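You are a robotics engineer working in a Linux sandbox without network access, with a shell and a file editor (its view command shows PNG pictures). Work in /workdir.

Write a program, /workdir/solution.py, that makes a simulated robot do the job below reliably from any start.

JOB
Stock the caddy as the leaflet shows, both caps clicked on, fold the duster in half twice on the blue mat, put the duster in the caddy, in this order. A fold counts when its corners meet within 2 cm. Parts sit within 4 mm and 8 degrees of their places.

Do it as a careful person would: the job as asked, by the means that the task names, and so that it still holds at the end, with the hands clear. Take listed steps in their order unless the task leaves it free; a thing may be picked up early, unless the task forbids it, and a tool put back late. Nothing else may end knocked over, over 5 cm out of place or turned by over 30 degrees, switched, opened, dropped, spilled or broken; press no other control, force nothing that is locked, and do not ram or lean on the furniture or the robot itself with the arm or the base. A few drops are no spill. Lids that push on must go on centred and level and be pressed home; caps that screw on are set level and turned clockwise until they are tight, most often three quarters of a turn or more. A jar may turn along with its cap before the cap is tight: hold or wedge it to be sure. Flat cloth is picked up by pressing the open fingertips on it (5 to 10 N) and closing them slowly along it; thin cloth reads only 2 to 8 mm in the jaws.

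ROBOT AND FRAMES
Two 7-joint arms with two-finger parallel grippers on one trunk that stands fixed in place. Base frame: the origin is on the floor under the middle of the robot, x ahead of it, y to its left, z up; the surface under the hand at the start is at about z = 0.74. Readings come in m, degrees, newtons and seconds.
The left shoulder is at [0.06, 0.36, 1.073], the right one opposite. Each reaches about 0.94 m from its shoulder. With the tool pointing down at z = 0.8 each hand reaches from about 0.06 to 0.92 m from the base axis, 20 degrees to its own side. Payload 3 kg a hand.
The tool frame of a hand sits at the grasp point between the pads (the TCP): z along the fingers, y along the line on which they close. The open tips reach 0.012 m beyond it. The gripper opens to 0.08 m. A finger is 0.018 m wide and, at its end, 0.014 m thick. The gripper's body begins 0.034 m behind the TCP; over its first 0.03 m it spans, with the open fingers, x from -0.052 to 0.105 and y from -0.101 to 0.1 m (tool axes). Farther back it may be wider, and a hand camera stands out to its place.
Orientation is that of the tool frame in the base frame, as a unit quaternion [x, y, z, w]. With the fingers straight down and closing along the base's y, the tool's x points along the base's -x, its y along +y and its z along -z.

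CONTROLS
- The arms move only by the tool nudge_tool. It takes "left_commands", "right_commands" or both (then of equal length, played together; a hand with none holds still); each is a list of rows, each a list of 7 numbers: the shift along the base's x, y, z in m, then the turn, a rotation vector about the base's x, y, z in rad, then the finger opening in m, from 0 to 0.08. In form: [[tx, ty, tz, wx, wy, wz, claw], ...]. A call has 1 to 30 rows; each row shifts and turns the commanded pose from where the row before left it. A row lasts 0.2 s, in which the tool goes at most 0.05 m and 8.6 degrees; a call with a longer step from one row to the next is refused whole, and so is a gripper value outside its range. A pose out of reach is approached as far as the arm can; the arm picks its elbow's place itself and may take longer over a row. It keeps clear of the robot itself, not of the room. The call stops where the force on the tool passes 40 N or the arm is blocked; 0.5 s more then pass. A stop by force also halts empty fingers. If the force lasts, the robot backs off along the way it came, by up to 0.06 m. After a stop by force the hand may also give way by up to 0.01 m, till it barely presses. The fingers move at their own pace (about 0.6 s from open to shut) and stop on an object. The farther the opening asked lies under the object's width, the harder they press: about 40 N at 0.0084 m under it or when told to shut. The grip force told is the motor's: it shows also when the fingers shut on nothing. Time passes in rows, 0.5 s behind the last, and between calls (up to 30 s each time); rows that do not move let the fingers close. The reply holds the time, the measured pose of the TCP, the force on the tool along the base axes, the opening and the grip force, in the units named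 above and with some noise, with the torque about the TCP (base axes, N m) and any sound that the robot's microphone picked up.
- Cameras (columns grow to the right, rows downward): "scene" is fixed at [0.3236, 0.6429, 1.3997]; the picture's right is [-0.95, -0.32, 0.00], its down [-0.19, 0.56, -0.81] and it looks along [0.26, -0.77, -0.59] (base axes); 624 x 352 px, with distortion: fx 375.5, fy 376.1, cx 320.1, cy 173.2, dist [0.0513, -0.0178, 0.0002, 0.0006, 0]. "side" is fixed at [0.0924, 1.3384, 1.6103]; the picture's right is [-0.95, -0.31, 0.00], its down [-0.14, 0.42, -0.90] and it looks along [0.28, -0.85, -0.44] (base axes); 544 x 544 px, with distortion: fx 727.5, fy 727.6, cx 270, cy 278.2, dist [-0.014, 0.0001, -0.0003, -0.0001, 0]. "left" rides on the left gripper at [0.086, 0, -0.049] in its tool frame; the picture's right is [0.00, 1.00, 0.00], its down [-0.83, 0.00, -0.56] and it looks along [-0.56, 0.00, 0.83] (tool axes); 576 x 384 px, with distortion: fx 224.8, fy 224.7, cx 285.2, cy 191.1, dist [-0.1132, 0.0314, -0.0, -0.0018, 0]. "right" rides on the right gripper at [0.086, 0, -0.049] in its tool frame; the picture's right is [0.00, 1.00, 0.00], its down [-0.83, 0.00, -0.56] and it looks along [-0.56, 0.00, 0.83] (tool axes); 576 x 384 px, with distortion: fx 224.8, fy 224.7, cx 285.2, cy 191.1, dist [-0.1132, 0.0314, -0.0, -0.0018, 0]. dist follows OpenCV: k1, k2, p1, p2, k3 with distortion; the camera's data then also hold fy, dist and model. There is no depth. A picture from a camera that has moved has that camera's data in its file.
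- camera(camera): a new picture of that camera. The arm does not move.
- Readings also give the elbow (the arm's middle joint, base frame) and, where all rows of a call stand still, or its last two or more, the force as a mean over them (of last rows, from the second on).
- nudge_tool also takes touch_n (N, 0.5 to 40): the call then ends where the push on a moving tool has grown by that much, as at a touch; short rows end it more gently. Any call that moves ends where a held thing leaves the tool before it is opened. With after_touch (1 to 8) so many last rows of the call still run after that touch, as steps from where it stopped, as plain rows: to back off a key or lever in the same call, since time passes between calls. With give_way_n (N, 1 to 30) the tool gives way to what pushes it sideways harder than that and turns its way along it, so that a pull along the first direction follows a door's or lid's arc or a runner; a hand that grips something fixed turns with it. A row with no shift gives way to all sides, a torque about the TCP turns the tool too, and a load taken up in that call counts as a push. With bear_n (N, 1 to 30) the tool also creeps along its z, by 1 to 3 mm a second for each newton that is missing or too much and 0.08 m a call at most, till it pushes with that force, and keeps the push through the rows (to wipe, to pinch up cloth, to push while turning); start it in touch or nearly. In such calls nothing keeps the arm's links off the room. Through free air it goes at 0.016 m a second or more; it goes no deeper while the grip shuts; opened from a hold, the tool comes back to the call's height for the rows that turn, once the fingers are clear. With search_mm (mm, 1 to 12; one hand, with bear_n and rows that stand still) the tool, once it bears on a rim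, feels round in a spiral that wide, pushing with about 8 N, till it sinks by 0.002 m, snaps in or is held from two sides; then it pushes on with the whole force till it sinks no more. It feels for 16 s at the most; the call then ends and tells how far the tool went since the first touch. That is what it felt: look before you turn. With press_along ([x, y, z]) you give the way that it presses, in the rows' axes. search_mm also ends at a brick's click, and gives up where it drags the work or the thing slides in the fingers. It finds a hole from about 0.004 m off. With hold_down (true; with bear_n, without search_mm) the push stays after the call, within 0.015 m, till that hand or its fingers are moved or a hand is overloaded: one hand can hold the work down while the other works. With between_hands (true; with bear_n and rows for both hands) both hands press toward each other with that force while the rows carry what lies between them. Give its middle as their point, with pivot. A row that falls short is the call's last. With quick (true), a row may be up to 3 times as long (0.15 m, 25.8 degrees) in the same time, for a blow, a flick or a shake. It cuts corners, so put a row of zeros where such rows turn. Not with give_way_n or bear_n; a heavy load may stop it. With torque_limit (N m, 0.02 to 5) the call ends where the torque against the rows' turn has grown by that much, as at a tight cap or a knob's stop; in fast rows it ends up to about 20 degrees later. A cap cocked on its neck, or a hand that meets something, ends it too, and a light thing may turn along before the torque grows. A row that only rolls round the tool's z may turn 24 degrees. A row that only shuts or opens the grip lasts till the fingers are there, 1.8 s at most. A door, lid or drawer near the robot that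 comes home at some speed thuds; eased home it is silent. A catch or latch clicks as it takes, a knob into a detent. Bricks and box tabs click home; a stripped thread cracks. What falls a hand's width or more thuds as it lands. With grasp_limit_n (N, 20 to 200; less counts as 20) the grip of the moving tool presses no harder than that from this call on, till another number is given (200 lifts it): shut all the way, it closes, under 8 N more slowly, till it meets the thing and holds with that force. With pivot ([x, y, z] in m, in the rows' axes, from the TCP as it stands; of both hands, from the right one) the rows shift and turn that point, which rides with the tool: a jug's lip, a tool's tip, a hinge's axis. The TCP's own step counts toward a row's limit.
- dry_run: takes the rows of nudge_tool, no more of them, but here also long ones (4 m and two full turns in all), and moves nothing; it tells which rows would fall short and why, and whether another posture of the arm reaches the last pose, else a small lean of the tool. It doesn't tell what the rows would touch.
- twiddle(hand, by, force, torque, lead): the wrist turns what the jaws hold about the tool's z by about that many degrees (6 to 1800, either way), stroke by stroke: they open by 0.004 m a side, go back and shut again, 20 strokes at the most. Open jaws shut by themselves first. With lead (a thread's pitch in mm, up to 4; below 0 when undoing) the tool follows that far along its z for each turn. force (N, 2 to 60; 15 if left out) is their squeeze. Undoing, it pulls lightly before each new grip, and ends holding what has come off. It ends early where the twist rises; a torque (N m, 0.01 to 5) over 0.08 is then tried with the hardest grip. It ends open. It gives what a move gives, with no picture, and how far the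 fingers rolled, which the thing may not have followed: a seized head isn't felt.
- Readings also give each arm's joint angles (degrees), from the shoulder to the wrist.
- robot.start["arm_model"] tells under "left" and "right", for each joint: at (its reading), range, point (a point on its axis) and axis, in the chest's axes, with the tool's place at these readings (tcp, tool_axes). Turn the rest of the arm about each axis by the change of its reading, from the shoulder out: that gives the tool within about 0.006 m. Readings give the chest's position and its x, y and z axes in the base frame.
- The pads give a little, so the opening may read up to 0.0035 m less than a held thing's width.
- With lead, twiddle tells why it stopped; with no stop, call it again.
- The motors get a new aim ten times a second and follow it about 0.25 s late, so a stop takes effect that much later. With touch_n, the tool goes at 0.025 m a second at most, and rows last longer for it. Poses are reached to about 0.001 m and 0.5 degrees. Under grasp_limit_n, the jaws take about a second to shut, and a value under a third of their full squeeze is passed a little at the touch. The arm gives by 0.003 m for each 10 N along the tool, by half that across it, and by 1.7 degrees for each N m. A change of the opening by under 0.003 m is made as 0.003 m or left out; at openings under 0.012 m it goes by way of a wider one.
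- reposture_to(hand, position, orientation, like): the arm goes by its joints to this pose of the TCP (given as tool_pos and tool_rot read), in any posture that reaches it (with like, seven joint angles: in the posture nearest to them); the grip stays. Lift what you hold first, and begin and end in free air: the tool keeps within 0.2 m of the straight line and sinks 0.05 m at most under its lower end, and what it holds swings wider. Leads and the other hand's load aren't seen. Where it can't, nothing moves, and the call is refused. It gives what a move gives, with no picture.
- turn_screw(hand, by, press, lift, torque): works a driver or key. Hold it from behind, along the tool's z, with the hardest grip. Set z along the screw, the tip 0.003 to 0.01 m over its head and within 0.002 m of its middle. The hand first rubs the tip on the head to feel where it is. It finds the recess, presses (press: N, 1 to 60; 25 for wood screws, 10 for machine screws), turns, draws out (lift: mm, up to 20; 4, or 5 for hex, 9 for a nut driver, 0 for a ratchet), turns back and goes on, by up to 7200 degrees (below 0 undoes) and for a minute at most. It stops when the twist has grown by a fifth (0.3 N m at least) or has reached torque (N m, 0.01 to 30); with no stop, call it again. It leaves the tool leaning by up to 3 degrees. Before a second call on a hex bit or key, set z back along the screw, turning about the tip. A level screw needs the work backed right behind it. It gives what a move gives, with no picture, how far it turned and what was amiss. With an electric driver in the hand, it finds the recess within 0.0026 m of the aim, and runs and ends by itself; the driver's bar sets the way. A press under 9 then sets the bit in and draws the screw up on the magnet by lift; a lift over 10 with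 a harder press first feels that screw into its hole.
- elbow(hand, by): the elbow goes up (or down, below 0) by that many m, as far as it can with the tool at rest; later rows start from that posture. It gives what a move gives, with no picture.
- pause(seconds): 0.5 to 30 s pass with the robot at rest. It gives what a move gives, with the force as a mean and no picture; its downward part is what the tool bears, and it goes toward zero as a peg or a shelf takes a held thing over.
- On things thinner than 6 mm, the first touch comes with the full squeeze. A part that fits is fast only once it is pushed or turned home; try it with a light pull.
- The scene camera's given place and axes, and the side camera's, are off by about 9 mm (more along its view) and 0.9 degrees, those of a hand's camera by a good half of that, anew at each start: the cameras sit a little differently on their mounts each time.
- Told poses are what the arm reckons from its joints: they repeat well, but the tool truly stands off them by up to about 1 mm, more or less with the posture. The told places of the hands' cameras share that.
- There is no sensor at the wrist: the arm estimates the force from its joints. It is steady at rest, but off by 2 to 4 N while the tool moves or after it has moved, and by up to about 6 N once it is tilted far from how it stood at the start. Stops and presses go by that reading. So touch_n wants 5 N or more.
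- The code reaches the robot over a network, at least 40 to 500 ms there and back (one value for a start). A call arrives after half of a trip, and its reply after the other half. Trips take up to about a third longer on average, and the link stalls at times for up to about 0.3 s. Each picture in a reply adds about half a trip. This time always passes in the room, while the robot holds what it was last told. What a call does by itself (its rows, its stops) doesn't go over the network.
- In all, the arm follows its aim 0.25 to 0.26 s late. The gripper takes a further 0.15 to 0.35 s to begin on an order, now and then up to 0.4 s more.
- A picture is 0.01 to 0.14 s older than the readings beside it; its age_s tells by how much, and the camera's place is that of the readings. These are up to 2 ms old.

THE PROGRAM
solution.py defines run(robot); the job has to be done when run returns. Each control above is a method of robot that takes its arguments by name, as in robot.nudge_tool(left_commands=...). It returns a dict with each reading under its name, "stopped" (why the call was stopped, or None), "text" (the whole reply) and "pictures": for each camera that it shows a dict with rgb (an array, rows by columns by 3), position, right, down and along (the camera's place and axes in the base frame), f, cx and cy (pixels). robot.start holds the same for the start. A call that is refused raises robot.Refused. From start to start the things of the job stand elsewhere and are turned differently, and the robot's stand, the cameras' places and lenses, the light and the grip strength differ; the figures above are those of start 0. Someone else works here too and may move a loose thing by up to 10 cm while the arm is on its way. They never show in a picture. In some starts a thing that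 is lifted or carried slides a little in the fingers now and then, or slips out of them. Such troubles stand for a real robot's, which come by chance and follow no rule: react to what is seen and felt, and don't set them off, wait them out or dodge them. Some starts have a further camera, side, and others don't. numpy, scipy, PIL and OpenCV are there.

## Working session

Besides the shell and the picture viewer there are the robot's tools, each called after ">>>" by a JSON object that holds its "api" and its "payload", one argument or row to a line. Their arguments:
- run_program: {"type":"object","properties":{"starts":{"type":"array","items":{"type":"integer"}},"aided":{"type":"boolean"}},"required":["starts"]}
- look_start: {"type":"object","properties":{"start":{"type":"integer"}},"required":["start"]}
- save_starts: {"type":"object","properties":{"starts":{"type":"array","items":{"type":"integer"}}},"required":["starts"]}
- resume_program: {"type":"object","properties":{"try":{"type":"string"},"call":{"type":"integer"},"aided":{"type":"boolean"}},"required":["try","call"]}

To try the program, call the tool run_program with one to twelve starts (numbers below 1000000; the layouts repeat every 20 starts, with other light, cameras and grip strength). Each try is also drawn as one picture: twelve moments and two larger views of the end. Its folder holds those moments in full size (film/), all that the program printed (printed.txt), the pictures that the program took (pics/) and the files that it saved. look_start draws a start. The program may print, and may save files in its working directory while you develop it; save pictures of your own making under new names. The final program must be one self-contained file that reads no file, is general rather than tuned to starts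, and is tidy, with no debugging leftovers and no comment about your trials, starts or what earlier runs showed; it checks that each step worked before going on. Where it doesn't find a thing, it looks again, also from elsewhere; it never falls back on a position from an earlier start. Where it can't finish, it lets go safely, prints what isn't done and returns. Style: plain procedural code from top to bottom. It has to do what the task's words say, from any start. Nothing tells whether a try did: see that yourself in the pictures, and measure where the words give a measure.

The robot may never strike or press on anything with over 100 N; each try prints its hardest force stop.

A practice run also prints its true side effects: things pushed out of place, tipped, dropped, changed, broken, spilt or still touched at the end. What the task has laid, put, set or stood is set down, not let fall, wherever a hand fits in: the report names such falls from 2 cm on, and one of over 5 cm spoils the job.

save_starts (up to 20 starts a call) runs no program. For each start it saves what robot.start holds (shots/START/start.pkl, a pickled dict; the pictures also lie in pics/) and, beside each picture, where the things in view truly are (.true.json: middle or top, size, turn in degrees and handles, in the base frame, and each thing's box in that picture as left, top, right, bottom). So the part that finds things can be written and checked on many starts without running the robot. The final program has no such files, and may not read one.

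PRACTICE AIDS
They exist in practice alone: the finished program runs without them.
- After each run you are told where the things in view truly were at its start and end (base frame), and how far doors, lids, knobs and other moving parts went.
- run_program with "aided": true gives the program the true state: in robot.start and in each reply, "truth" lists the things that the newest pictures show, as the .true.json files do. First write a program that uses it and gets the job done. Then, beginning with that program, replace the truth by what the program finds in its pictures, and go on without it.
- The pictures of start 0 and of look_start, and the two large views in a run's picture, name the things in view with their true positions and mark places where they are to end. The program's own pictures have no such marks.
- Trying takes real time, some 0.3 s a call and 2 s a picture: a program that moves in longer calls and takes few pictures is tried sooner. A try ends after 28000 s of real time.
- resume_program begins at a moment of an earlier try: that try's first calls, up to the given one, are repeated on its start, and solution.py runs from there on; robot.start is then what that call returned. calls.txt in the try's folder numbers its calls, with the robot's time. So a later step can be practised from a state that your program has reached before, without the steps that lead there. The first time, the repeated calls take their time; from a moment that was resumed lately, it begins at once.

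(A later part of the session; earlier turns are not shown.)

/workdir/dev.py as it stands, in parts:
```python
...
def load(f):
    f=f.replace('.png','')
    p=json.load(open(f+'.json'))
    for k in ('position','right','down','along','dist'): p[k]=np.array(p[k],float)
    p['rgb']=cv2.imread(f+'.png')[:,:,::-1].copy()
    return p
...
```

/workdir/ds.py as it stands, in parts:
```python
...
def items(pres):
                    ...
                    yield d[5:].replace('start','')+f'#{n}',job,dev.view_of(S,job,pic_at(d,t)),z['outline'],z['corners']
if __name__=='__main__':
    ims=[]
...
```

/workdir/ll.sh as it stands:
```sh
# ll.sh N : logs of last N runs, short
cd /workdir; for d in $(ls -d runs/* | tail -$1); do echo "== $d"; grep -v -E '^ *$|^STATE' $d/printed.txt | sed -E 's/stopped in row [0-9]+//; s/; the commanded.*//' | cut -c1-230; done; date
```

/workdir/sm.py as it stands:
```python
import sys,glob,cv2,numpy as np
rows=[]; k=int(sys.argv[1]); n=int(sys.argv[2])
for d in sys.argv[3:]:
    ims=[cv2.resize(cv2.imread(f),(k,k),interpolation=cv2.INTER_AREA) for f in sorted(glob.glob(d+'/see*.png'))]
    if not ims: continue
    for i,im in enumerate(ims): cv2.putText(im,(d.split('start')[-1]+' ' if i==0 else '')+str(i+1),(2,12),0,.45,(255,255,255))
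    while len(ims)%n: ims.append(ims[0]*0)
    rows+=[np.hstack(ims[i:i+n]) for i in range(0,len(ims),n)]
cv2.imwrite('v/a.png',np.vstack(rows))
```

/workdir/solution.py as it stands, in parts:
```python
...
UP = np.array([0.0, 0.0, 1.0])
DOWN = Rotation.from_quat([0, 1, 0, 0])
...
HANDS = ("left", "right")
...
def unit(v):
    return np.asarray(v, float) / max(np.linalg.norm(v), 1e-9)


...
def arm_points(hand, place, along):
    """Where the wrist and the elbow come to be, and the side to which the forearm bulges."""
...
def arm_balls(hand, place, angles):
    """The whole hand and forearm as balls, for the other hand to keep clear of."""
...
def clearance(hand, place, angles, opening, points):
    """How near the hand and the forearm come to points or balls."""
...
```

```bash
cd /workdir && for d in runs/062*; do echo -n "${d#runs/062_start}: "; grep -h '^GAP' $d/printed.txt | awk '{printf "%s:%d/%s/%s  ",$2,$3+0.5,$5,$7}'; echo; done; cat > f2.py <<'E'
import sys,glob,re,numpy as np
rows=[]
for pre in sys.argv[1:]:
  for d in sorted(glob.glob('runs/'+pre+'*')):
    sees=[]
    for l in open(d+'/printed.txt').read().split('\n'):
        if l.startswith('SEE'):
            C=np.array([list(map(int,m.split())) for m in re.findall(r'\((-?\d+ -?\d+ -?\d+)\)',l)],float)
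            Q=np.array(re.findall(r'-?\d+',l.split('Q')[1])[:8],float).reshape(4,2); sees.append((C,Q,l.split()[1]))
        if l.startswith('FOLD1'):
            C,Q,n=sees[-1]; C0=sees[-2][0]
            near=np.argsort(C0[:,0])[:2]; far=np.argsort(C0[:,0])[2:]
            BR,BL=near[np.argsort(C0[near,1])]; AR,AL=far[np.argsort(C0[far,1])]
            S=np.linalg.norm(np.roll(Q,-1,0)-Q,axis=1).round().astype(int)
            L,R=(C[BL]-C[AL])[:2].astype(int),(C[BR]-C[AR])[:2].astype(int)
            rows.append((max(np.hypot(*L),np.hypot(*R)),f"{d[5:].replace('start','')}#{n} L{L} R{R} r,f,l,n={S}"))
for r in sorted(rows): print(int(r[0]),r[1])
E
python f2.py 057 062
```

```text
0: 1:29/17/21  2:0/12/13  3:8/8/13  4:48/79/79  5:27/79/79  6:45/88/88  
129: 1:7/28/28  2:0/28/28  3:11/28/28  4:14/32/32  5:0/32/32  6:21/34/34  7:53/31/31  8:17/29/30  9:27/33/35  
19: 1:35/56/56  2:41/42/42  3:39/41/41  
21: 
22: 
24: 1:20/20/20  2:15/16/16  3:61/36/36  4:15/14/24  5:9/17/23  6:19/18/24  7:27/23/25  8:26/25/25  9:33/32/32  
27: 1:18/16/17  2:14/14/14  3:17/16/17  
3: 1:0/33/33  2:0/32/32  3:0/34/35  4:38/34/39  5:14/34/39  6:45/36/40  
30: 1:42/49/50  2:0/46/46  3:46/47/47  
33: 1:49/26/38  2:24/32/33  3:22/31/32  
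46: 1:44/47/47  2:0/50/50  3:43/36/36  4:28/26/30  5:18/26/26  6:27/25/27  
48: 1:19/30/30  2:0/29/29  3:21/23/32  4:39/25/38  5:0/16/16  6:0/8/9  
4 062_3#24 L[-4  0] R[-2  1] r,f,l,n=[133 274 139 276]
4 062_129#18 L[-1  0] R[-1  4] r,f,l,n=[135 273 137 277]
4 057_90#5 L[-3  0] R[-3  3] r,f,l,n=[136 275 139 276]
4 062_19#6 L[-2  0] R[-3  3] r,f,l,n=[136 273 137 273]
5 062_0#10 L[-1  0] R[0 5] r,f,l,n=[135 275 139 277]
5 057_38#5 L[-2 -3] R[1 5] r,f,l,n=[138 273 138 275]
5 057_51#6 L[-5 -3] R[-3  0] r,f,l,n=[133 273 140 279]
6 057_25#12 L[-6  2] R[2 2] r,f,l,n=[136 279 138 277]
6 062_0#16 L[ 6 -2] R[-1  2] r,f,l,n=[135 272 135 277]
7 062_46#13 L[-3  5] R[0 7] r,f,l,n=[137 272 140 278]
9 057_57#18 L[ 1 -5] R[-9  0] r,f,l,n=[141 273 135 278]
9 062_27#5 L[9 1] R[-2  5] r,f,l,n=[136 276 131 279]
9 062_3#4 L[-7 -6] R[-2  5] r,f,l,n=[136 274 140 274]
9 062_30#19 L[0 0] R[-8  5] r,f,l,n=[139 277 137 276]
10 057_24#6 L[6 6] R[-7  8] r,f,l,n=[138 273 135 282]
10 057_56#6 L[-7 -8] R[-5 -8] r,f,l,n=[136 273 135 282]
11 062_19#16 L[  2 -11] R[-4 -1] r,f,l,n=[136 273 136 279]
12 062_48#5 L[10  7] R[-3 10] r,f,l,n=[137 276 135 284]
13 062_46#7 L[13  0] R[ 3 -3] r,f,l,n=[128 276 137 275]
13 062_33#5 L[11  3] R[11  7] r,f,l,n=[135 276 138 279]
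13 062_48#20 L[11  7] R[-3 11] r,f,l,n=[137 273 132 282]
15 062_24#16 L[-3  6] R[-4 15] r,f,l,n=[136 276 137 278]
16 062_24#6 L[4 5] R[-15   6] r,f,l,n=[139 273 137 281]
17 062_24#25 L[ 1 10] R[-12  13] r,f,l,n=[137 266 139 282]
17 057_41#5 L[16  8] R[-7  9] r,f,l,n=[137 275 136 279]
21 062_0#25 L[21  6] R[ 2 18] r,f,l,n=[136 275 137 282]
27 062_46#31 L[26 10] R[-7 11] r,f,l,n=[128 275 148 282]
29 062_129#14 L[26 13] R[-8 13] r,f,l,n=[131 278 147 288]
29 062_129#5 L[27 12] R[-7 11] r,f,l,n=[128 271 147 284]
30 062_129#28 L[30  3] R[-1 13] r,f,l,n=[135 267 137 279]
31 057_57#7 L[22 23] R[-9 15] r,f,l,n=[132 273 142 289]
32 062_30#8 L[29 14] R[-9 15] r,f,l,n=[132 276 147 289]
32 062_19#23 L[29 15] R[-7 18] r,f,l,n=[132 272 147 293]
32 062_0#6 L[30 13] R[-4 17] r,f,l,n=[134 273 142 289]
34 062_30#14 L[31 15] R[-5 21] r,f,l,n=[133 275 144 292]
35 062_3#10 L[31 17] R[-9 17] r,f,l,n=[131 273 147 287]
37 062_48#14 L[37  6] R[-3 11] r,f,l,n=[126 272 150 282]
38 062_33#21 L[38 -1] R[-6 12] r,f,l,n=[130 277 151 279]
```

```bash
cd /workdir && grep -v -E '^ *$|^STATE|^  (held|over|touch|seated|grip|pressed)|^hover' runs/062_start22/printed.txt | sed -E 's/stopped in row [0-9]+//; s/; the commanded[^[]*//; s/\([0-9-]+ [0-9-]+ [0-9-]+\) //g; s/Q .*//; s/([0-9]\.[0-9]{3})[0-9]/\1/g' | cut -c1-290 | sed -n 8,62p
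```

```text
  moved? tube cap [ 0.681 -0.163  0.74  ] 0.12
  moved? tube cap [ 0.681 -0.163  0.74  ] 0.12
NOTE 80.5 {'heard': 'snap'}
NOTE 121.8 {'heard': 'snap'}
STOCKED 168.1
SEE 1 183.0 0.18 0.813 
  spread? [  5. -27.   1. -26.] [ 2. 94. 29.  1.] 0.18
 pairs [0.13, 0.09, 0.09] 0.1 False
 grip {'left': ([0.693, 0.05], [-116.0, 20.0, 0.0]), 'right': ([0.653, -0.035], [64.0, 20.0, 0.0])}
  took 207.0 7 {'l': 0.002, 'r': 0.002} [10, 8]
  stretched 0.137 [0.002, 0.002]
SEE 2 239.0 0.7 0.767 
  spread? [-10.  -8.  -4.  -8.] [11. 31. 13. 27.] 0.7
SEE 3 281.3 0.73 0.767 
  spread? [-11.  -7.  -5.  -9.] [12. 29.  3. 26.] 0.73
 pairs [0.34, 0.31, 0.13] 0.29 True
 grip {'left': ([0.787, 0.118], [-97.0, 10.0, 0.0]), 'right': ([0.766, -0.048], [83.0, 0.0, 0.0])}
  took 304.6 13 {'l': 0.000, 'r': 0.001} [8, 8]
  took 314.3 13 {'l': 0.002} [6]
STOP 315.8  (right hand): the force on the tool passed its limit at 46 N (t [([0.761, 0.115, 0.805], [0.372, 0.344, 1.167], [-5.5, 60.7, 32.8, 73.3, -22.3, 54.1, -71.3]), ([0.734, -0.033, 0.778], [0.334, -0.204, 1.154], [32.2, 61.3, -10.4, 66.4, 13.3, 56.1, -64.1])]
  stretched 0.148 [0.002, 0.001]
STOP 317.9  (right hand): the force on the tool passed its limit at 52 N (t [([0.768, 0.106, 0.826], [0.368, 0.342, 1.179], [-5.2, 58.5, 32.7, 74.6, -22.4, 51.6, -69.8]), ([0.742, -0.031, 0.783], [0.332, -0.205, 1.162], [32.1, 59.7, -9.5, 69.1, 12.2, 51.1, -65.4])]
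STOP 319.8  (right hand): the force on the tool passed its limit at 47 N (t [([0.774, 0.100, 0.839], [0.381, 0.405, 1.111], [-21.5, 77.1, 67.1, 71.3, -61.6, 64.8, -55.0]), ([0.744, -0.030, 0.783], [0.334, -0.205, 1.162], [31.6, 59.6, -8.9, 69.8, 11.7, 49.0, -66.3])]
SEE 4 338.1 0.63 0.772 
  spread? [ -6.  -7. -10. -20.] [ 17.   8. -12.  20.] 0.63
 pairs [0.26, 0.2, 0.18] 0.19 False
 grip {'left': ([0.78, 0.099], [-99.0, 0.0, 0.0]), 'right': ([0.753, -0.069], [81.0, 10.0, 0.0])}
STOP 358.3  (left hand): the held thing left the tool
  took 361.0 7 {'l': 0.002, 'r': 0.002} [4, 1]
STOP 363.1  (right hand): the force on the tool passed its limit at 46 N (t [([0.775, 0.090, 0.840], [0.374, 0.325, 1.155], [-3.4, 63.7, 39.7, 64.7, -38.8, 63.9, -63.0]), ([0.743, -0.056, 0.815], [0.333, -0.234, 1.200], [26.0, 52.5, -4.8, 78.0, 18.8, 46.8, -71.0])]
  stretched 0.144 [0.001, 0.002]
STOP 365.4  (right hand): the force on the tool passed its limit at 55 N (t [([0.78, 0.080, 0.859], [0.371, 0.328, 1.168], [-3.8, 61.5, 39.9, 67.0, -37.9, 60.3, -62.1]), ([0.750, -0.045, 0.821], [0.333, -0.232, 1.199], [26.0, 52.6, -3.9, 77.5, 17.0, 44.2, -71.1])]
STOP 367.6  (right hand): the force on the tool passed its limit at 51 N (t [([0.785, 0.071, 0.866], [0.385, 0.375, 1.094], [-17.3, 83.4, 79.0, 65.5, -80.3, 76.0, -51.3]), ([0.756, -0.04, 0.822], [0.333, -0.229, 1.197], [26.4, 53.0, -3.8, 76.8, 15.4, 42.5, -71.2])]
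SEE 5 386.6 0.55 0.791 
  spread? [ -5. -37. -19. -36.] [36. -2.  3. 17.] 0.55
 pairs [0.22, 0.09, 0.08] 0.12 True
 grip {'left': ([0.588, -0.082], [-183.0, -30.0, 0.0]), 'right': ([0.702, -0.088], [177.0, 20.0, 0.0])}
  took 409.2 13 {'l': 0.002, 'r': 0.002} [7, 6]
STOP 411.2  (right hand): the force on the tool passed its limit at 49 N (t [([0.589, -0.061, 0.939], [0.252, 0.269, 1.320], [15.2, 27.1, 27.0, 110.1, -60.0, 35.4, -97.4]), ([0.699, -0.064, 0.923], [0.338, -0.262, 1.210], [17.2, 50.5, 7.5, 62.0, 5.5, 85.1, -155.0])]
  stretched 0.101 [0.002, 0.002]
STOP 415.0  (right hand): the force on the tool passed its limit at 45 N (t [([0.707, -0.003, 0.985], [0.283, 0.290, 1.302], [8.2, 32.1, 26.8, 96.6, -51.9, 38.1, -114.8]), ([0.763, -0.048, 0.941], [0.350, -0.282, 1.198], [12.3, 52.8, 9.5, 59.3, 20.9, 72.4, -130.1])]
STOP 416.3  (right hand): the force on the tool passed its limit at 44 N (t [([0.754, 0.019, 0.988], [0.303, 0.294, 1.281], [6.5, 36.9, 26.4, 88.8, -49.8, 39.4, -121.5]), ([0.788, -0.040, 0.941], [0.352, -0.281, 1.197], [12.7, 53.2, 9.0, 60.2, 24.1, 63.8, -118.7])]
NOTE 416.3 {'the right forearm leant on something, up to 8 N': ''}
NOTE 418.5 {'the right forearm leant on something, up to 8 N': ''}
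SEE 6 431.6 0.23 0.804 
  spread? [ 36. -23.   7.  14.] [24. 12. -0. 16.] 0.22
 pairs [0.24, 0.18, 0.16] 0.07 False
 grip {'left': ([0.736, 0.052], [-114.0, 20.0, 0.0]), 'right': ([0.697, -0.036], [66.0, 20.0, 0.0])}
STOP 455.5  (left hand): the held thing left the tool
  took 462.7 7 {'l': 0.002, 'r': 0.0} [4, 3]
  took 475.6 7 {'r': 0.002} [7]
STOP 477.3  (right hand): the held thing left the tool
  stretched 0.092 [0.002, 0.000]
STOP 481.7  (left hand): the force on the tool passed its limit at 46 N (th [([0.783, 0.047, 0.934], [0.345, 0.315, 1.224], [2.0, 48.8, 25.0, 74.9, 7.2, 47.0, -93.8]), ([0.774, -0.031, 0.965], [0.298, -0.261, 1.273], [21.2, 37.6, 3.5, 88.9, 20.0, 27.7, -72.8])]
STOP 483.0  (left hand): the force on the tool passed its limit at 41 N (th [([0.819, 0.051, 0.954], [0.351, 0.311, 1.212], [3.0, 51.2, 24.0, 69.3, 7.5, 43.9, -90.0]), ([0.822, -0.028, 0.988], [0.323, -0.269, 1.246], [16.3, 43.6, 8.4, 78.1, 20.2, 27.3, -82.4])]
```

```bash
cd /workdir && cat > t10.py <<'E'
import pickle,glob,re,ast,numpy as np
from solution import *
st=pickle.load(open(sorted(glob.glob('shots/*/start.pkl'))[0],'rb'))
M=st['arm_model']; print({k:(v if k not in HANDS else list(v) if isinstance(v,dict) else len(v)) for k,v in M.items()}); print(str(M['left'])[:900])
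E
python t10.py; grep -h "STOP\|leant" runs/062_start2[27]/printed.txt runs/062_start{0,3,19,24,30,33,46,48,129}/printed.txt runs/057*/printed.txt | grep -v "held thing" | sed -E 's/stopped in row [0-9]+//; s/the force on the tool passed its limit at//; s/([0-9]\.[0-9]{2})[0-9]+/\1/g; s/([0-9]{2})\.[0-9]/\1/g; s/,//g' | cut -c1-200 | sed -n 14,70p
```

```text
{'left': ['at', 'range', 'point', 'axis', 'slides', 'tcp', 'tool_axes'], 'right': ['at', 'range', 'point', 'axis', 'slides', 'tcp', 'tool_axes']}
{'at': [35.45, -13.95, 6.21, 132.8, 1.7, 61.13, 40.7], 'range': [[-164.0, 164.0], [-99.0, 99.0], [-164.0, 164.0], [6.0, 174.0], [-164.0, 164.0], [-33.0, 179.0], [-209.0, 119.0]], 'point': [[0.06, 0.36, 0.0], [0.06, 0.36, 0.0], [-0.0021, 0.4042, 0.3067], [0.0576, 0.3507, 0.3265], [0.3413, 0.1039, 0.213], [0.3413, 0.1039, 0.213], [0.408, 0.0466, 0.1059]], 'axis': [[0.0, 0.0, -1.0], [0.58, 0.8146, 0.0], [0.1964, -0.1398, -0.9705], [0.6622, 0.7489, 0.0261], [-0.6641, 0.5703, 0.4835], [0.6515, 0.7586, 0.0001], [0.0005, -0.0005, 1.0]], 'slides': [False, False, False, False, False, False, False], 'tcp': [0.4079, 0.0467, 0.0059], 'tool_axes': [[-1.0, -0.0007, 0.0005], [-0.0007, 1.0, 0.0005], [-0.0005, 0.0005, -1.0]]}
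STOP 567  (right hand):  46 N ( [([0.70 0.01 0.98] [0.28 -0.21 1.26] [37 40 -10 73 8.0 67 35])]
STOP 570  (right hand):  49 N (t [([0.74 0.00 0.98] [0.29 -0.21 1.24] [35 43 -10 69 8.6 60 35])]
STOP 571  (right hand):  46 N (t [([0.77 0.00 0.98] [0.30 -0.21 1.23] [34 44 -10 68 9.2 54 34])]
STOP 610  (left hand):  45 N (th [([0.84 0.09 1.00] [0.33 0.30 1.23] [5.9 46 19 68 -16 43 -65]) ([0.85 -0.05 1.03] [0.32 -0.28 1.24] [12 44 9.6 70 21 35 -91])]
STOP 655  (right hand):  49 N (t [([0.77 0.14 0.98] [0.34 0.35 1.23] [-8.9 47 38 69 -24 71 -143]) ([0.60 0.09 0.96] [0.20 -0.19 1.31] [55 27 -16 104 5.6 31 4.8])]
STOP 665  (right hand):  41 N ( [([0.85 0.10 1.03] [0.34 0.32 1.23] [0.5 47 26 65 -17 45 -75]) ([0.83 -0.04 1.00] [0.31 -0.24 1.24] [24 44 -2.7 72 -2.9 34 -80])]
STOP 723  (left hand):  51 N (th [([0.76 0.08 0.86] [0.37 0.35 1.16] [-7.8 62 39 66 -14 62 -89]) ([0.59 0.10 0.88] [0.21 -0.16 1.28] [56 36 -15 104 6.5 21 15])]
STOP 726  (left hand):  46 N (th [([0.77 0.07 0.87] [0.36 0.35 1.17] [-7.9 59 38 71 -9.7 54 -72]) ([0.65 0.06 0.91] [0.24 -0.18 1.28] [47 35 -12 97 1.1 31 -5.7])]
NOTE 726 {'the left forearm leant on something up to 41 N': '' 'hardest press of base trunk or arm so far': '36 N'}
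STOP 727  (right hand): the arm was blocked (hand on the other arm); the  [([0.77 0.07 0.87] [0.37 0.36 1.16] [-12 63 46 70 -19 55 -68]) ([0.65 0.07 0.91] [0.24 -0.18 1.28] [47 36 -12 96 0.6 33 -5.3])
NOTE 727 {'the left forearm leant on something up to 25 N': '' 'hardest press of base trunk or arm so far': '36 N'}
NOTE 729 {'the left forearm leant on something up to 16 N': '' 'hardest press of base trunk or arm so far': '36 N'}
STOP 730  (left hand): the arm was blocked (arm near the other arm); the  [([0.77 0.07 0.87] [0.37 0.36 1.16] [-12 63 46 70 -19 55 -68]) ([0.65 0.07 0.91] [0.24 -0.18 1.28] [47 36 -12 96 0.6 33 -5.4])
STOP 769  (right hand):  52 N (t [([0.78 0.09 0.82] [0.36 0.30 1.16] [5.8 59 19 65 -7.8 54 -68]) ([0.71 -0.07 0.83] [0.31 -0.22 1.23] [29 46 -7.0 85 7.6 48 -48])]
STOP 771  (right hand):  48 N (t [([0.79 0.08 0.84] [0.36 0.29 1.17] [6.4 57 19 68 -7.6 50 -64]) ([0.73 -0.06 0.84] [0.31 -0.23 1.22] [28 46 -6.2 83 5.0 46 -52])]
STOP 772  (right hand):  53 N (t [([0.79 0.07 0.85] [0.36 0.29 1.18] [7.1 56 18 68 -7.3 49 -62]) ([0.74 -0.05 0.85] [0.31 -0.23 1.22] [27 47 -5.2 81 3.8 43 -54])]
STOP 872  (right hand):  50 N (t [([0.59 -0.04 0.86] [0.28 0.27 1.29] [10 34 26 110 -50 26 53]) ([0.70 -0.08 0.85] [0.34 -0.28 1.21] [12 50 10 73 8.4 70 -142])]
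STOP 880  (right hand):  46 N (t [([0.75 0.03 0.98] [0.32 0.36 1.26] [-13 42 44 93 -39 32 -19]) ([0.78 -0.05 0.95] [0.33 -0.29 1.23] [9.6 46 12 72 24 53 -115])]
STOP 975  (right hand):  55 N ( [([0.78 0.08 1.00] [0.33 0.31 1.24] [1.5 45 24 66 4.0 65 -88]) ([0.60 0.05 0.99] [0.19 -0.22 1.33] [51 21 -14 107 -13 37 43])]
STOP 982  (left hand):  41 N (t [([0.86 0.08 1.01] [0.33 0.27 1.23] [16 46 2.7 66 3.2 39 -11]) ([0.85 -0.04 1.01] [0.32 -0.26 1.23] [18 45 5.6 69 -9.3 31 -57])]
STOP 780  (right hand):  40 N ( [([0.46 0.02 0.75] [0.26 0.23 1.29] [28 32 8.5 130 -20 17 -28]) ([0.48 -0.18 0.75] [0.25 -0.26 1.31] [27 26 -3.4 143 3.9 7.9 -75])]
STOP 989  (right hand):  40 N ( [([0.48 0.02 0.75] [0.27 0.24 1.29] [24 33 11 127 -23 19 -31]) ([0.48 -0.18 0.75] [0.25 -0.26 1.31] [28 26 -4.1 142 5.1 8.8 -72])]
STOP 1040  (right hand):  40 N ( [([0.47 0.02 0.75] [0.27 0.24 1.29] [24 33 12 127 -26 19 -30]) ([0.47 -0.18 0.75] [0.24 -0.26 1.32] [29 25 -4.5 144 6.1 7.0 -70])]
STOP 1093  (right hand):  40 N ( [([0.47 0.01 0.75] [0.27 0.24 1.29] [23 33 12 127 -25 19 -32]) ([0.47 -0.18 0.75] [0.24 -0.26 1.32] [30 25 -5.4 144 8.0 7.7 -71])]
STOP 1143  (right hand):  40 N (t [([0.46 0.02 0.75] [0.26 0.24 1.29] [23 32 12 130 -26 18 -29]) ([0.46 -0.18 0.75] [0.24 -0.25 1.32] [31 24 -4.9 146 10 7.1 -74])]
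STOP 1307  (right hand):  40 N (t [([0.46 0.02 0.75] [0.27 0.25 1.29] [20 33 14 129 -30 19 -26]) ([0.47 -0.18 0.75] [0.24 -0.25 1.32] [33 25 -7.2 145 16 8.0 -80])]
STOP 1364  (right hand):  40 N ( [([0.48 0.02 0.75] [0.28 0.25 1.29] [18 34 16 127 -32 20 -27]) ([0.48 -0.18 0.75] [0.24 -0.24 1.31] [35 26 -9.3 143 19 8.8 -82])]
STOP 222  (left hand): the arm was blocked (arm near the other arm); the  [([0.51 0.04 0.79] [0.26 0.26 1.30] [20 29 16 134 23 -1.3 -45]) ([0.58 -0.05 0.79] [0.25 -0.20 1.28] [41 35 -11 113 12 32 -102
STOP 224  (left hand): the arm was blocked (arm near the other arm); the  [([0.51 0.04 0.77] [0.27 0.25 1.29] [19 33 16 132 23 -3.7 -45]) ([0.58 -0.05 0.77] [0.26 -0.20 1.27] [40 38 -10 112 12 30 -103
STOP 226  (left hand): the arm was blocked (arm near the other arm); the  [([0.51 0.04 0.77] [0.28 0.25 1.29] [19 34 17 132 22 -4.3 -45]) ([0.58 -0.05 0.77] [0.26 -0.20 1.26] [40 38 -10 112 12 30 -103
STOP 233  (left hand): the arm was blocked (arm near the other arm); the  [([0.51 0.04 0.77] [0.27 0.25 1.29] [19 33 17 132 22 -3.8 -45])]
STOP 706  (right hand):  40 N (t [([0.55 0.04 0.75] [0.30 0.25 1.26] [19 40 12 111 -2.4 36 -138]) ([0.37 0.01 0.75] [0.17 -0.15 1.30] [69 31 -24 135 -75 -0.7 114])]
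STOP 1259  (left hand):  40 N (th [([0.45 0.13 0.75] [0.25 0.28 1.32] [18 26 7.9 142 -17 11 -53]) ([0.43 -0.08 0.75] [0.20 -0.19 1.31] [55 27 -14 140 27 14 -68])]
STOP 76  (right hand): it sank and bears again or is held from two side [([0.71 -0.36 0.83] [0.31 -0.33 1.27] [9.5 37 -11 102 10 40 8.8])]
STOP 92  (right hand): it sank and bears again or is held from two side [([0.46 -0.31 0.83] [0.21 -0.30 1.35] [26 15 -14 136 -14 54 -20])]
STOP 405  (right hand):  40 N (t [([0.44 0.13 0.75] [0.25 0.27 1.32] [21 25 6.1 144 -14 10 -48]) ([0.44 -0.09 0.75] [0.21 -0.21 1.31] [46 26 -8.4 140 17 13 -68])]
STOP 407  (right hand):  40 N (t [([0.44 0.13 0.75] [0.25 0.27 1.32] [21 25 6.1 144 -14 10 -48]) ([0.44 -0.09 0.75] [0.21 -0.21 1.31] [46 27 -8.4 140 17 13 -68])]
STOP 409  (left hand):  40 N (th [([0.44 0.13 0.75] [0.25 0.27 1.32] [21 25 6.1 144 -14 10 -48]) ([0.44 -0.09 0.75] [0.21 -0.21 1.31] [45 27 -8.1 140 17 12 -68])]
STOP 412  (left hand):  40 N (th [([0.44 0.13 0.75] [0.24 0.27 1.32] [21 25 6.1 144 -14 10 -48]) ([0.44 -0.09 0.75] [0.21 -0.21 1.31] [45 26 -8.1 140 17 12 -68])]
STOP 167  (right hand): it sank and bears again or is held from two side [([0.68 -0.49 0.78] [0.35 -0.41 1.19] [-7.5 53 -13 77 27 76 19])]
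STOP 263  (left hand):  40 N (t [([0.35 0.13 0.75] [0.24 0.30 1.33] [11 21 15 155 -36 6.8 -8.3]) ([0.40 0.00 0.75] [0.20 -0.18 1.30] [51 29 -3.1 132 38 18 -97])]
STOP 390  (left hand):  40 N (th [([0.44 0.13 0.75] [0.25 0.28 1.32] [15 25 11 143 -24 11 -41]) ([0.43 -0.09 0.75] [0.20 -0.19 1.31] [53 27 -14 140 27 14 -75])]
STOP 399  (left hand):  40 N (th [([0.44 0.13 0.75] [0.25 0.28 1.32] [15 25 11 143 -24 12 -41]) ([0.43 -0.09 0.75] [0.20 -0.19 1.31] [54 27 -14 140 27 14 -74])]
```

```bash
cd /workdir && cat > t10.py <<'E'
import pickle,glob,re,ast,numpy as np
from solution import *
st=pickle.load(open(sorted(glob.glob('shots/*/start.pkl'))[0],'rb'))
M=st['arm_model']
def fk(hand,q):
    m=M[hand]; P=np.array(m['point']+[m['tcp']]); A=np.vstack([m['axis'],m['tool_axes']])
    for i in range(7):
        R=Rotation.from_rotvec(A[i]*(q[i]-m['at'][i]),degrees=True)
        P[i+1:]=P[i]+R.apply(P[i+1:]-P[i]); A[i+1:]=R.apply(A[i+1:])
    return P+(0,0,1.073),A
if __name__=='__main__':
  for f in ['runs/062_start22/printed.txt']+sorted(glob.glob('runs/0[2-6]*/printed.txt')):
    last=0
    if f.startswith('runs/062_start22') and 'seen' in dir(): continue
    seen=1
    for l in open(f):
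        if l.startswith('STOP') and '), (' in l:
            try: d=ast.literal_eval(l[l.index('[(['):])
            except Exception: continue
            t=float(l.split()[1])
            if t-last<6 or (d[0][0][2]<.76 and 'blocked' not in l): continue
            last=t; W={}; s=''; ang={}
            for h,(p,e,q) in zip(HANDS,d):
                P,A=fk(h,q); W[h]=(P[4],A[5]); R=Rotation.from_matrix(A[7:].T)
                y,pi,r=(R*DOWN.inv()).as_euler('ZYX',degrees=True); ang[h]=np.array([y,-pi,r])
                w,el,b=arm_points(h,np.array(p),R.apply(UP)); s+=f' {ang[h].round().astype(int)} dw {np.linalg.norm(w-P[4])*1000:.0f} b {b@A[5]:.2f}'
            g=clearance('right',np.array(d[1][0]),ang['right'],0,arm_balls('left',np.array(d[0][0]),ang['left']))
            D=W['left'][0]-W['right'][0]
            print(f[5:16],int(t),'B' if 'blocked' in l else 'F',s,'ww %.0f'%(1000*np.linalg.norm(D)),'cos',round(unit(D)@W['left'][1],2),round(unit(D)@W['right'][1],2),'gap %.0f'%(g*1000))
E
python t10.py
```

```text
062_start22 315 F  [-97  10  -2] dw 16 b -0.98 [83  0  3] dw 8 b 0.99 ww 257 cos 0.91 0.9 gap 21
062_start22 363 F  [-99   1   0] dw 25 b -0.96 [81 11  1] dw 15 b 0.99 ww 263 cos 0.9 0.93 gap 21
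062_start22 411 F  [177 -30  -2] dw 57 b -0.79 [177  20  -3] dw 4 b 1.00 ww 256 cos -0.73 0.75 gap -3
062_start22 481 F  [-109   24   12] dw 5 b -1.00 [ 84  24 -17] dw 19 b 0.98 ww 274 cos 0.92 0.86 gap 35
062_start22 610 F  [-93   8  22] dw 12 b -0.99 [101  26 -29] dw 17 b 0.98 ww 308 cos 0.91 0.87 gap 77
062_start22 655 F  [-171    3    4] dw 18 b -0.98 [33 18 -2] dw 6 b 1.00 ww 298 cos 0.89 0.04 gap -1
062_start22 665 F  [-102    9   24] dw 12 b -0.99 [105   0 -29] dw 1 b 1.00 ww 284 cos 0.94 0.83 gap 45
062_start22 723 F  [-111   22   -1] dw 11 b -0.99 [24 20  0] dw 7 b 1.00 ww 298 cos 0.75 -0.09 gap 4
062_start22 730 B  [-91  25  -3] dw 14 b -0.99 [45 15 -8] dw 2 b 1.00 ww 263 cos 0.92 0.18 gap -12
062_start22 769 F  [-88  10  -1] dw 5 b -1.00 [68  1  0] dw 6 b 1.00 ww 277 cos 0.99 0.81 gap 53
062_start22 872 F  [-22  20   3] dw 51 b -0.84 [159  20  -3] dw 6 b 1.00 ww 274 cos -0.42 0.84 gap 17
062_start22 880 F  [-69  22  15] dw 36 b -0.92 [123  25 -17] dw 17 b 0.98 ww 321 cos 0.53 0.86 gap 46
062_start22 975 F  [-106   21    4] dw 3 b -1.00 [ 6 20 -2] dw 12 b 0.99 ww 298 cos 0.77 -0.12 gap 15
062_start22 982 F  [-28  28   0] dw 1 b -1.00 [ 88  13 -30] dw 7 b 1.00 ww 265 cos 0.96 0.86 gap -5
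062_start19 222 B  [-55  20   0] dw 29 b -0.94 [125   0   0] dw 13 b 0.99 ww 231 cos 0.77 0.98 gap 25
063_start22 316 F  [-97  10  -3] dw 7 b -1.00 [83  0  3] dw 8 b 0.99 ww 250 cos 0.95 0.9 gap 21
```

```bash
cd /workdir && grep -v -E '^ *$|^STATE' runs/062_start27/printed.txt | sed -n '/^GAP 3/,$p' | sed -E 's/stopped in row [0-9]+//; s/the force on the tool passed its limit at//; s/ \(t.*//; s/\([0-9-]+ [0-9-]+ [0-9-]+\) //g; s/Q .*//; s/\.0,/,/g; s/, 0.0\]/]/g' | cut -c1-150 | sed -n 1,64p; python sm.py 200 8 runs/062_start27
```

```text
GAP 3 16.9 xy 16 3d 17
SEE 9 574.5 0.26 0.765 
  took 599.0 7 {'r': 0.0029} [7]
SEE 10 628.5 0.48 0.768 
  spread? [-13.  34.   6. -29.] [ -1. 103.   3.  26.] 0.47
 pairs [0.35, 0.07, 0.05] 0.04 False
 grip {'left': ([0.487, -0.081], [-20, 20]), 'right': ([0.725, -0.062], [185, 0])}
  took 662.3 7 {'l': 0.0036, 'r': 0.0008} [10, 9]
  took 674.0 7 {'r': 0.0029} [7]
  stretched 0.24 [0.0036, 0.0027]
SEE 11 704.7 0.59 0.767 
  spread? [  1. -31. -33.  -1.] [ -0. 156.   1.   2.] 0.59
 pairs [1.02, 0.27, 0.22] 0.95 True
 grip {'left': ([0.652, -0.09], [-122, 0]), 'right': ([0.541, -0.267], [58, 0])}
  took 730.7 13 {'l': 0.0025, 'r': 0.0021} [12, 12]
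  stretched 0.212 [0.0025, 0.002]
SEE 12 758.4 0.83 0.755 
  spread? [8. 5. 3. 3.] [ 7.  8.  5. -3.] 0.85
 pairs [1.04, 0.69, 0.52] 1.03 True
 grip {'left': ([0.443, 0.024], [-84, 0]), 'right': ([0.464, -0.182], [96, 0])}
STOP 780.3  (right hand):  40 N ( [([0.4651, 0.0247, 0.755], [0.2619, 0.235, 1.298], [28.8, 32, 8.5, 130.1, -20.8, 17.2, -28.4]), ([0.486, -0.1802, 0.
  took 783.3 13 {'l': 0.0022, 'r': 0.0022} [3, 4]
  stretched 0.208 [0.0022, 0.0022]
SEE 13 812.2 0.86 0.764 
  spread? [ 2. -0.  1.  3.] [5. 7. 4. 1.] 0.89
 pairs [1.57, 0.81, 0.61] 1.56 True
 grip {'left': ([0.46, 0.024], [-89, 0]), 'right': ([0.464, -0.185], [91, 0])}
  took 836.9 13 {'l': 0.0022, 'r': 0.0022} [7, 2]
  stretched 0.213 [0.0022, 0.0022]
SEE 14 864.3 0.86 0.765 
  spread? [2. 1. 2. 3.] [ 5.  8.  5. -1.] 0.89
 pairs [1.6, 0.86, 0.63] 1.59 True
 grip {'left': ([0.458, 0.023], [-88, 0]), 'right': ([0.466, -0.186], [92, 0])}
STOP 885.1  (right hand): the held thing left the tool; the commanded pose 
  took 888.3 13 {'l': 0.0022, 'r': 0.0022} [1, 4]
  stretched 0.215 [0.0022, 0.0022]
SEE 15 916.2 0.88 0.765 
  spread? [2. 1. 1. 2.] [6. 9. 5. 1.] 0.9
 pairs [1.45, 0.79, 0.52] 1.45 True
 grip {'left': ([0.458, 0.022], [-88, 0]), 'right': ([0.464, -0.184], [92, 0])}
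  took 939.8 13 {'l': 0.0021, 'r': 0.0022} [8, 9]
  stretched 0.209 [0.0021, 0.0022]
SEE 16 967.5 0.86 0.765 
  spread? [2. 1. 2. 3.] [ 5.  9.  6. -0.] 0.9
 pairs [1.46, 0.76, 0.57] 1.45 True
 grip {'left': ([0.458, 0.024], [-88, 0]), 'right': ([0.466, -0.185], [92, 0])}
STOP 989.1  (right hand):  40 N ( [([0.4806, 0.025, 0.7549], [0.273, 0.244, 1.2919], [24.9, 33.5, 11.2, 127.5, -23.6, 19.1, -31.4]), ([0.4884, -0.1833
  took 992.2 13 {'l': 0.0022, 'r': 0.0022} [2, 6]
  stretched 0.213 [0.0022, 0.0022]
SEE 17 1019.9 0.87 0.765 
  spread? [-1. -3. -1. -0.] [11.  8.  4.  1.] 0.9
 pairs [0.88, 0.72, 0.21] 0.88 True
 grip {'left': ([0.458, 0.02], [-90, 0]), 'right': ([0.457, -0.182], [90, 0])}
STOP 1040.0  (right hand):  40 N ( [([0.4753, 0.02, 0.755], [0.273, 0.244, 1.2919], [24.4, 33.5, 12.2, 127.5, -26.3, 19.4, -30.9]), ([0.4749, -0.1821,
  took 1043.6 13 {'l': 0.0022, 'r': 0.0022} [4, 7]
  stretched 0.211 [0.0022, 0.0022]
SEE 18 1071.2 0.88 0.765 
  spread? [-1. -3. -2. -1.] [9. 9. 4. 0.] 0.91
 pairs [1.11, 0.82, 0.26] 1.1 True
 grip {'left': ([0.458, 0.021], [-91, 0]), 'right': ([0.453, -0.187], [89, 0])}
STOP 1093.2  (right hand):  40 N ( [([0.4791, 0.0199, 0.7565], [0.2739, 0.2461, 1.2911], [23.8, 33.7, 12.6, 127, -25.6, 19.6, -32.7]), ([0.4753, -0.18
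  took 1096.2 13 {'l': 0.0024, 'r': 0.0022} [3, 4]
  stretched 0.215 [0.0025, 0.0022]
SEE 19 1124.2 0.89 0.765 
```

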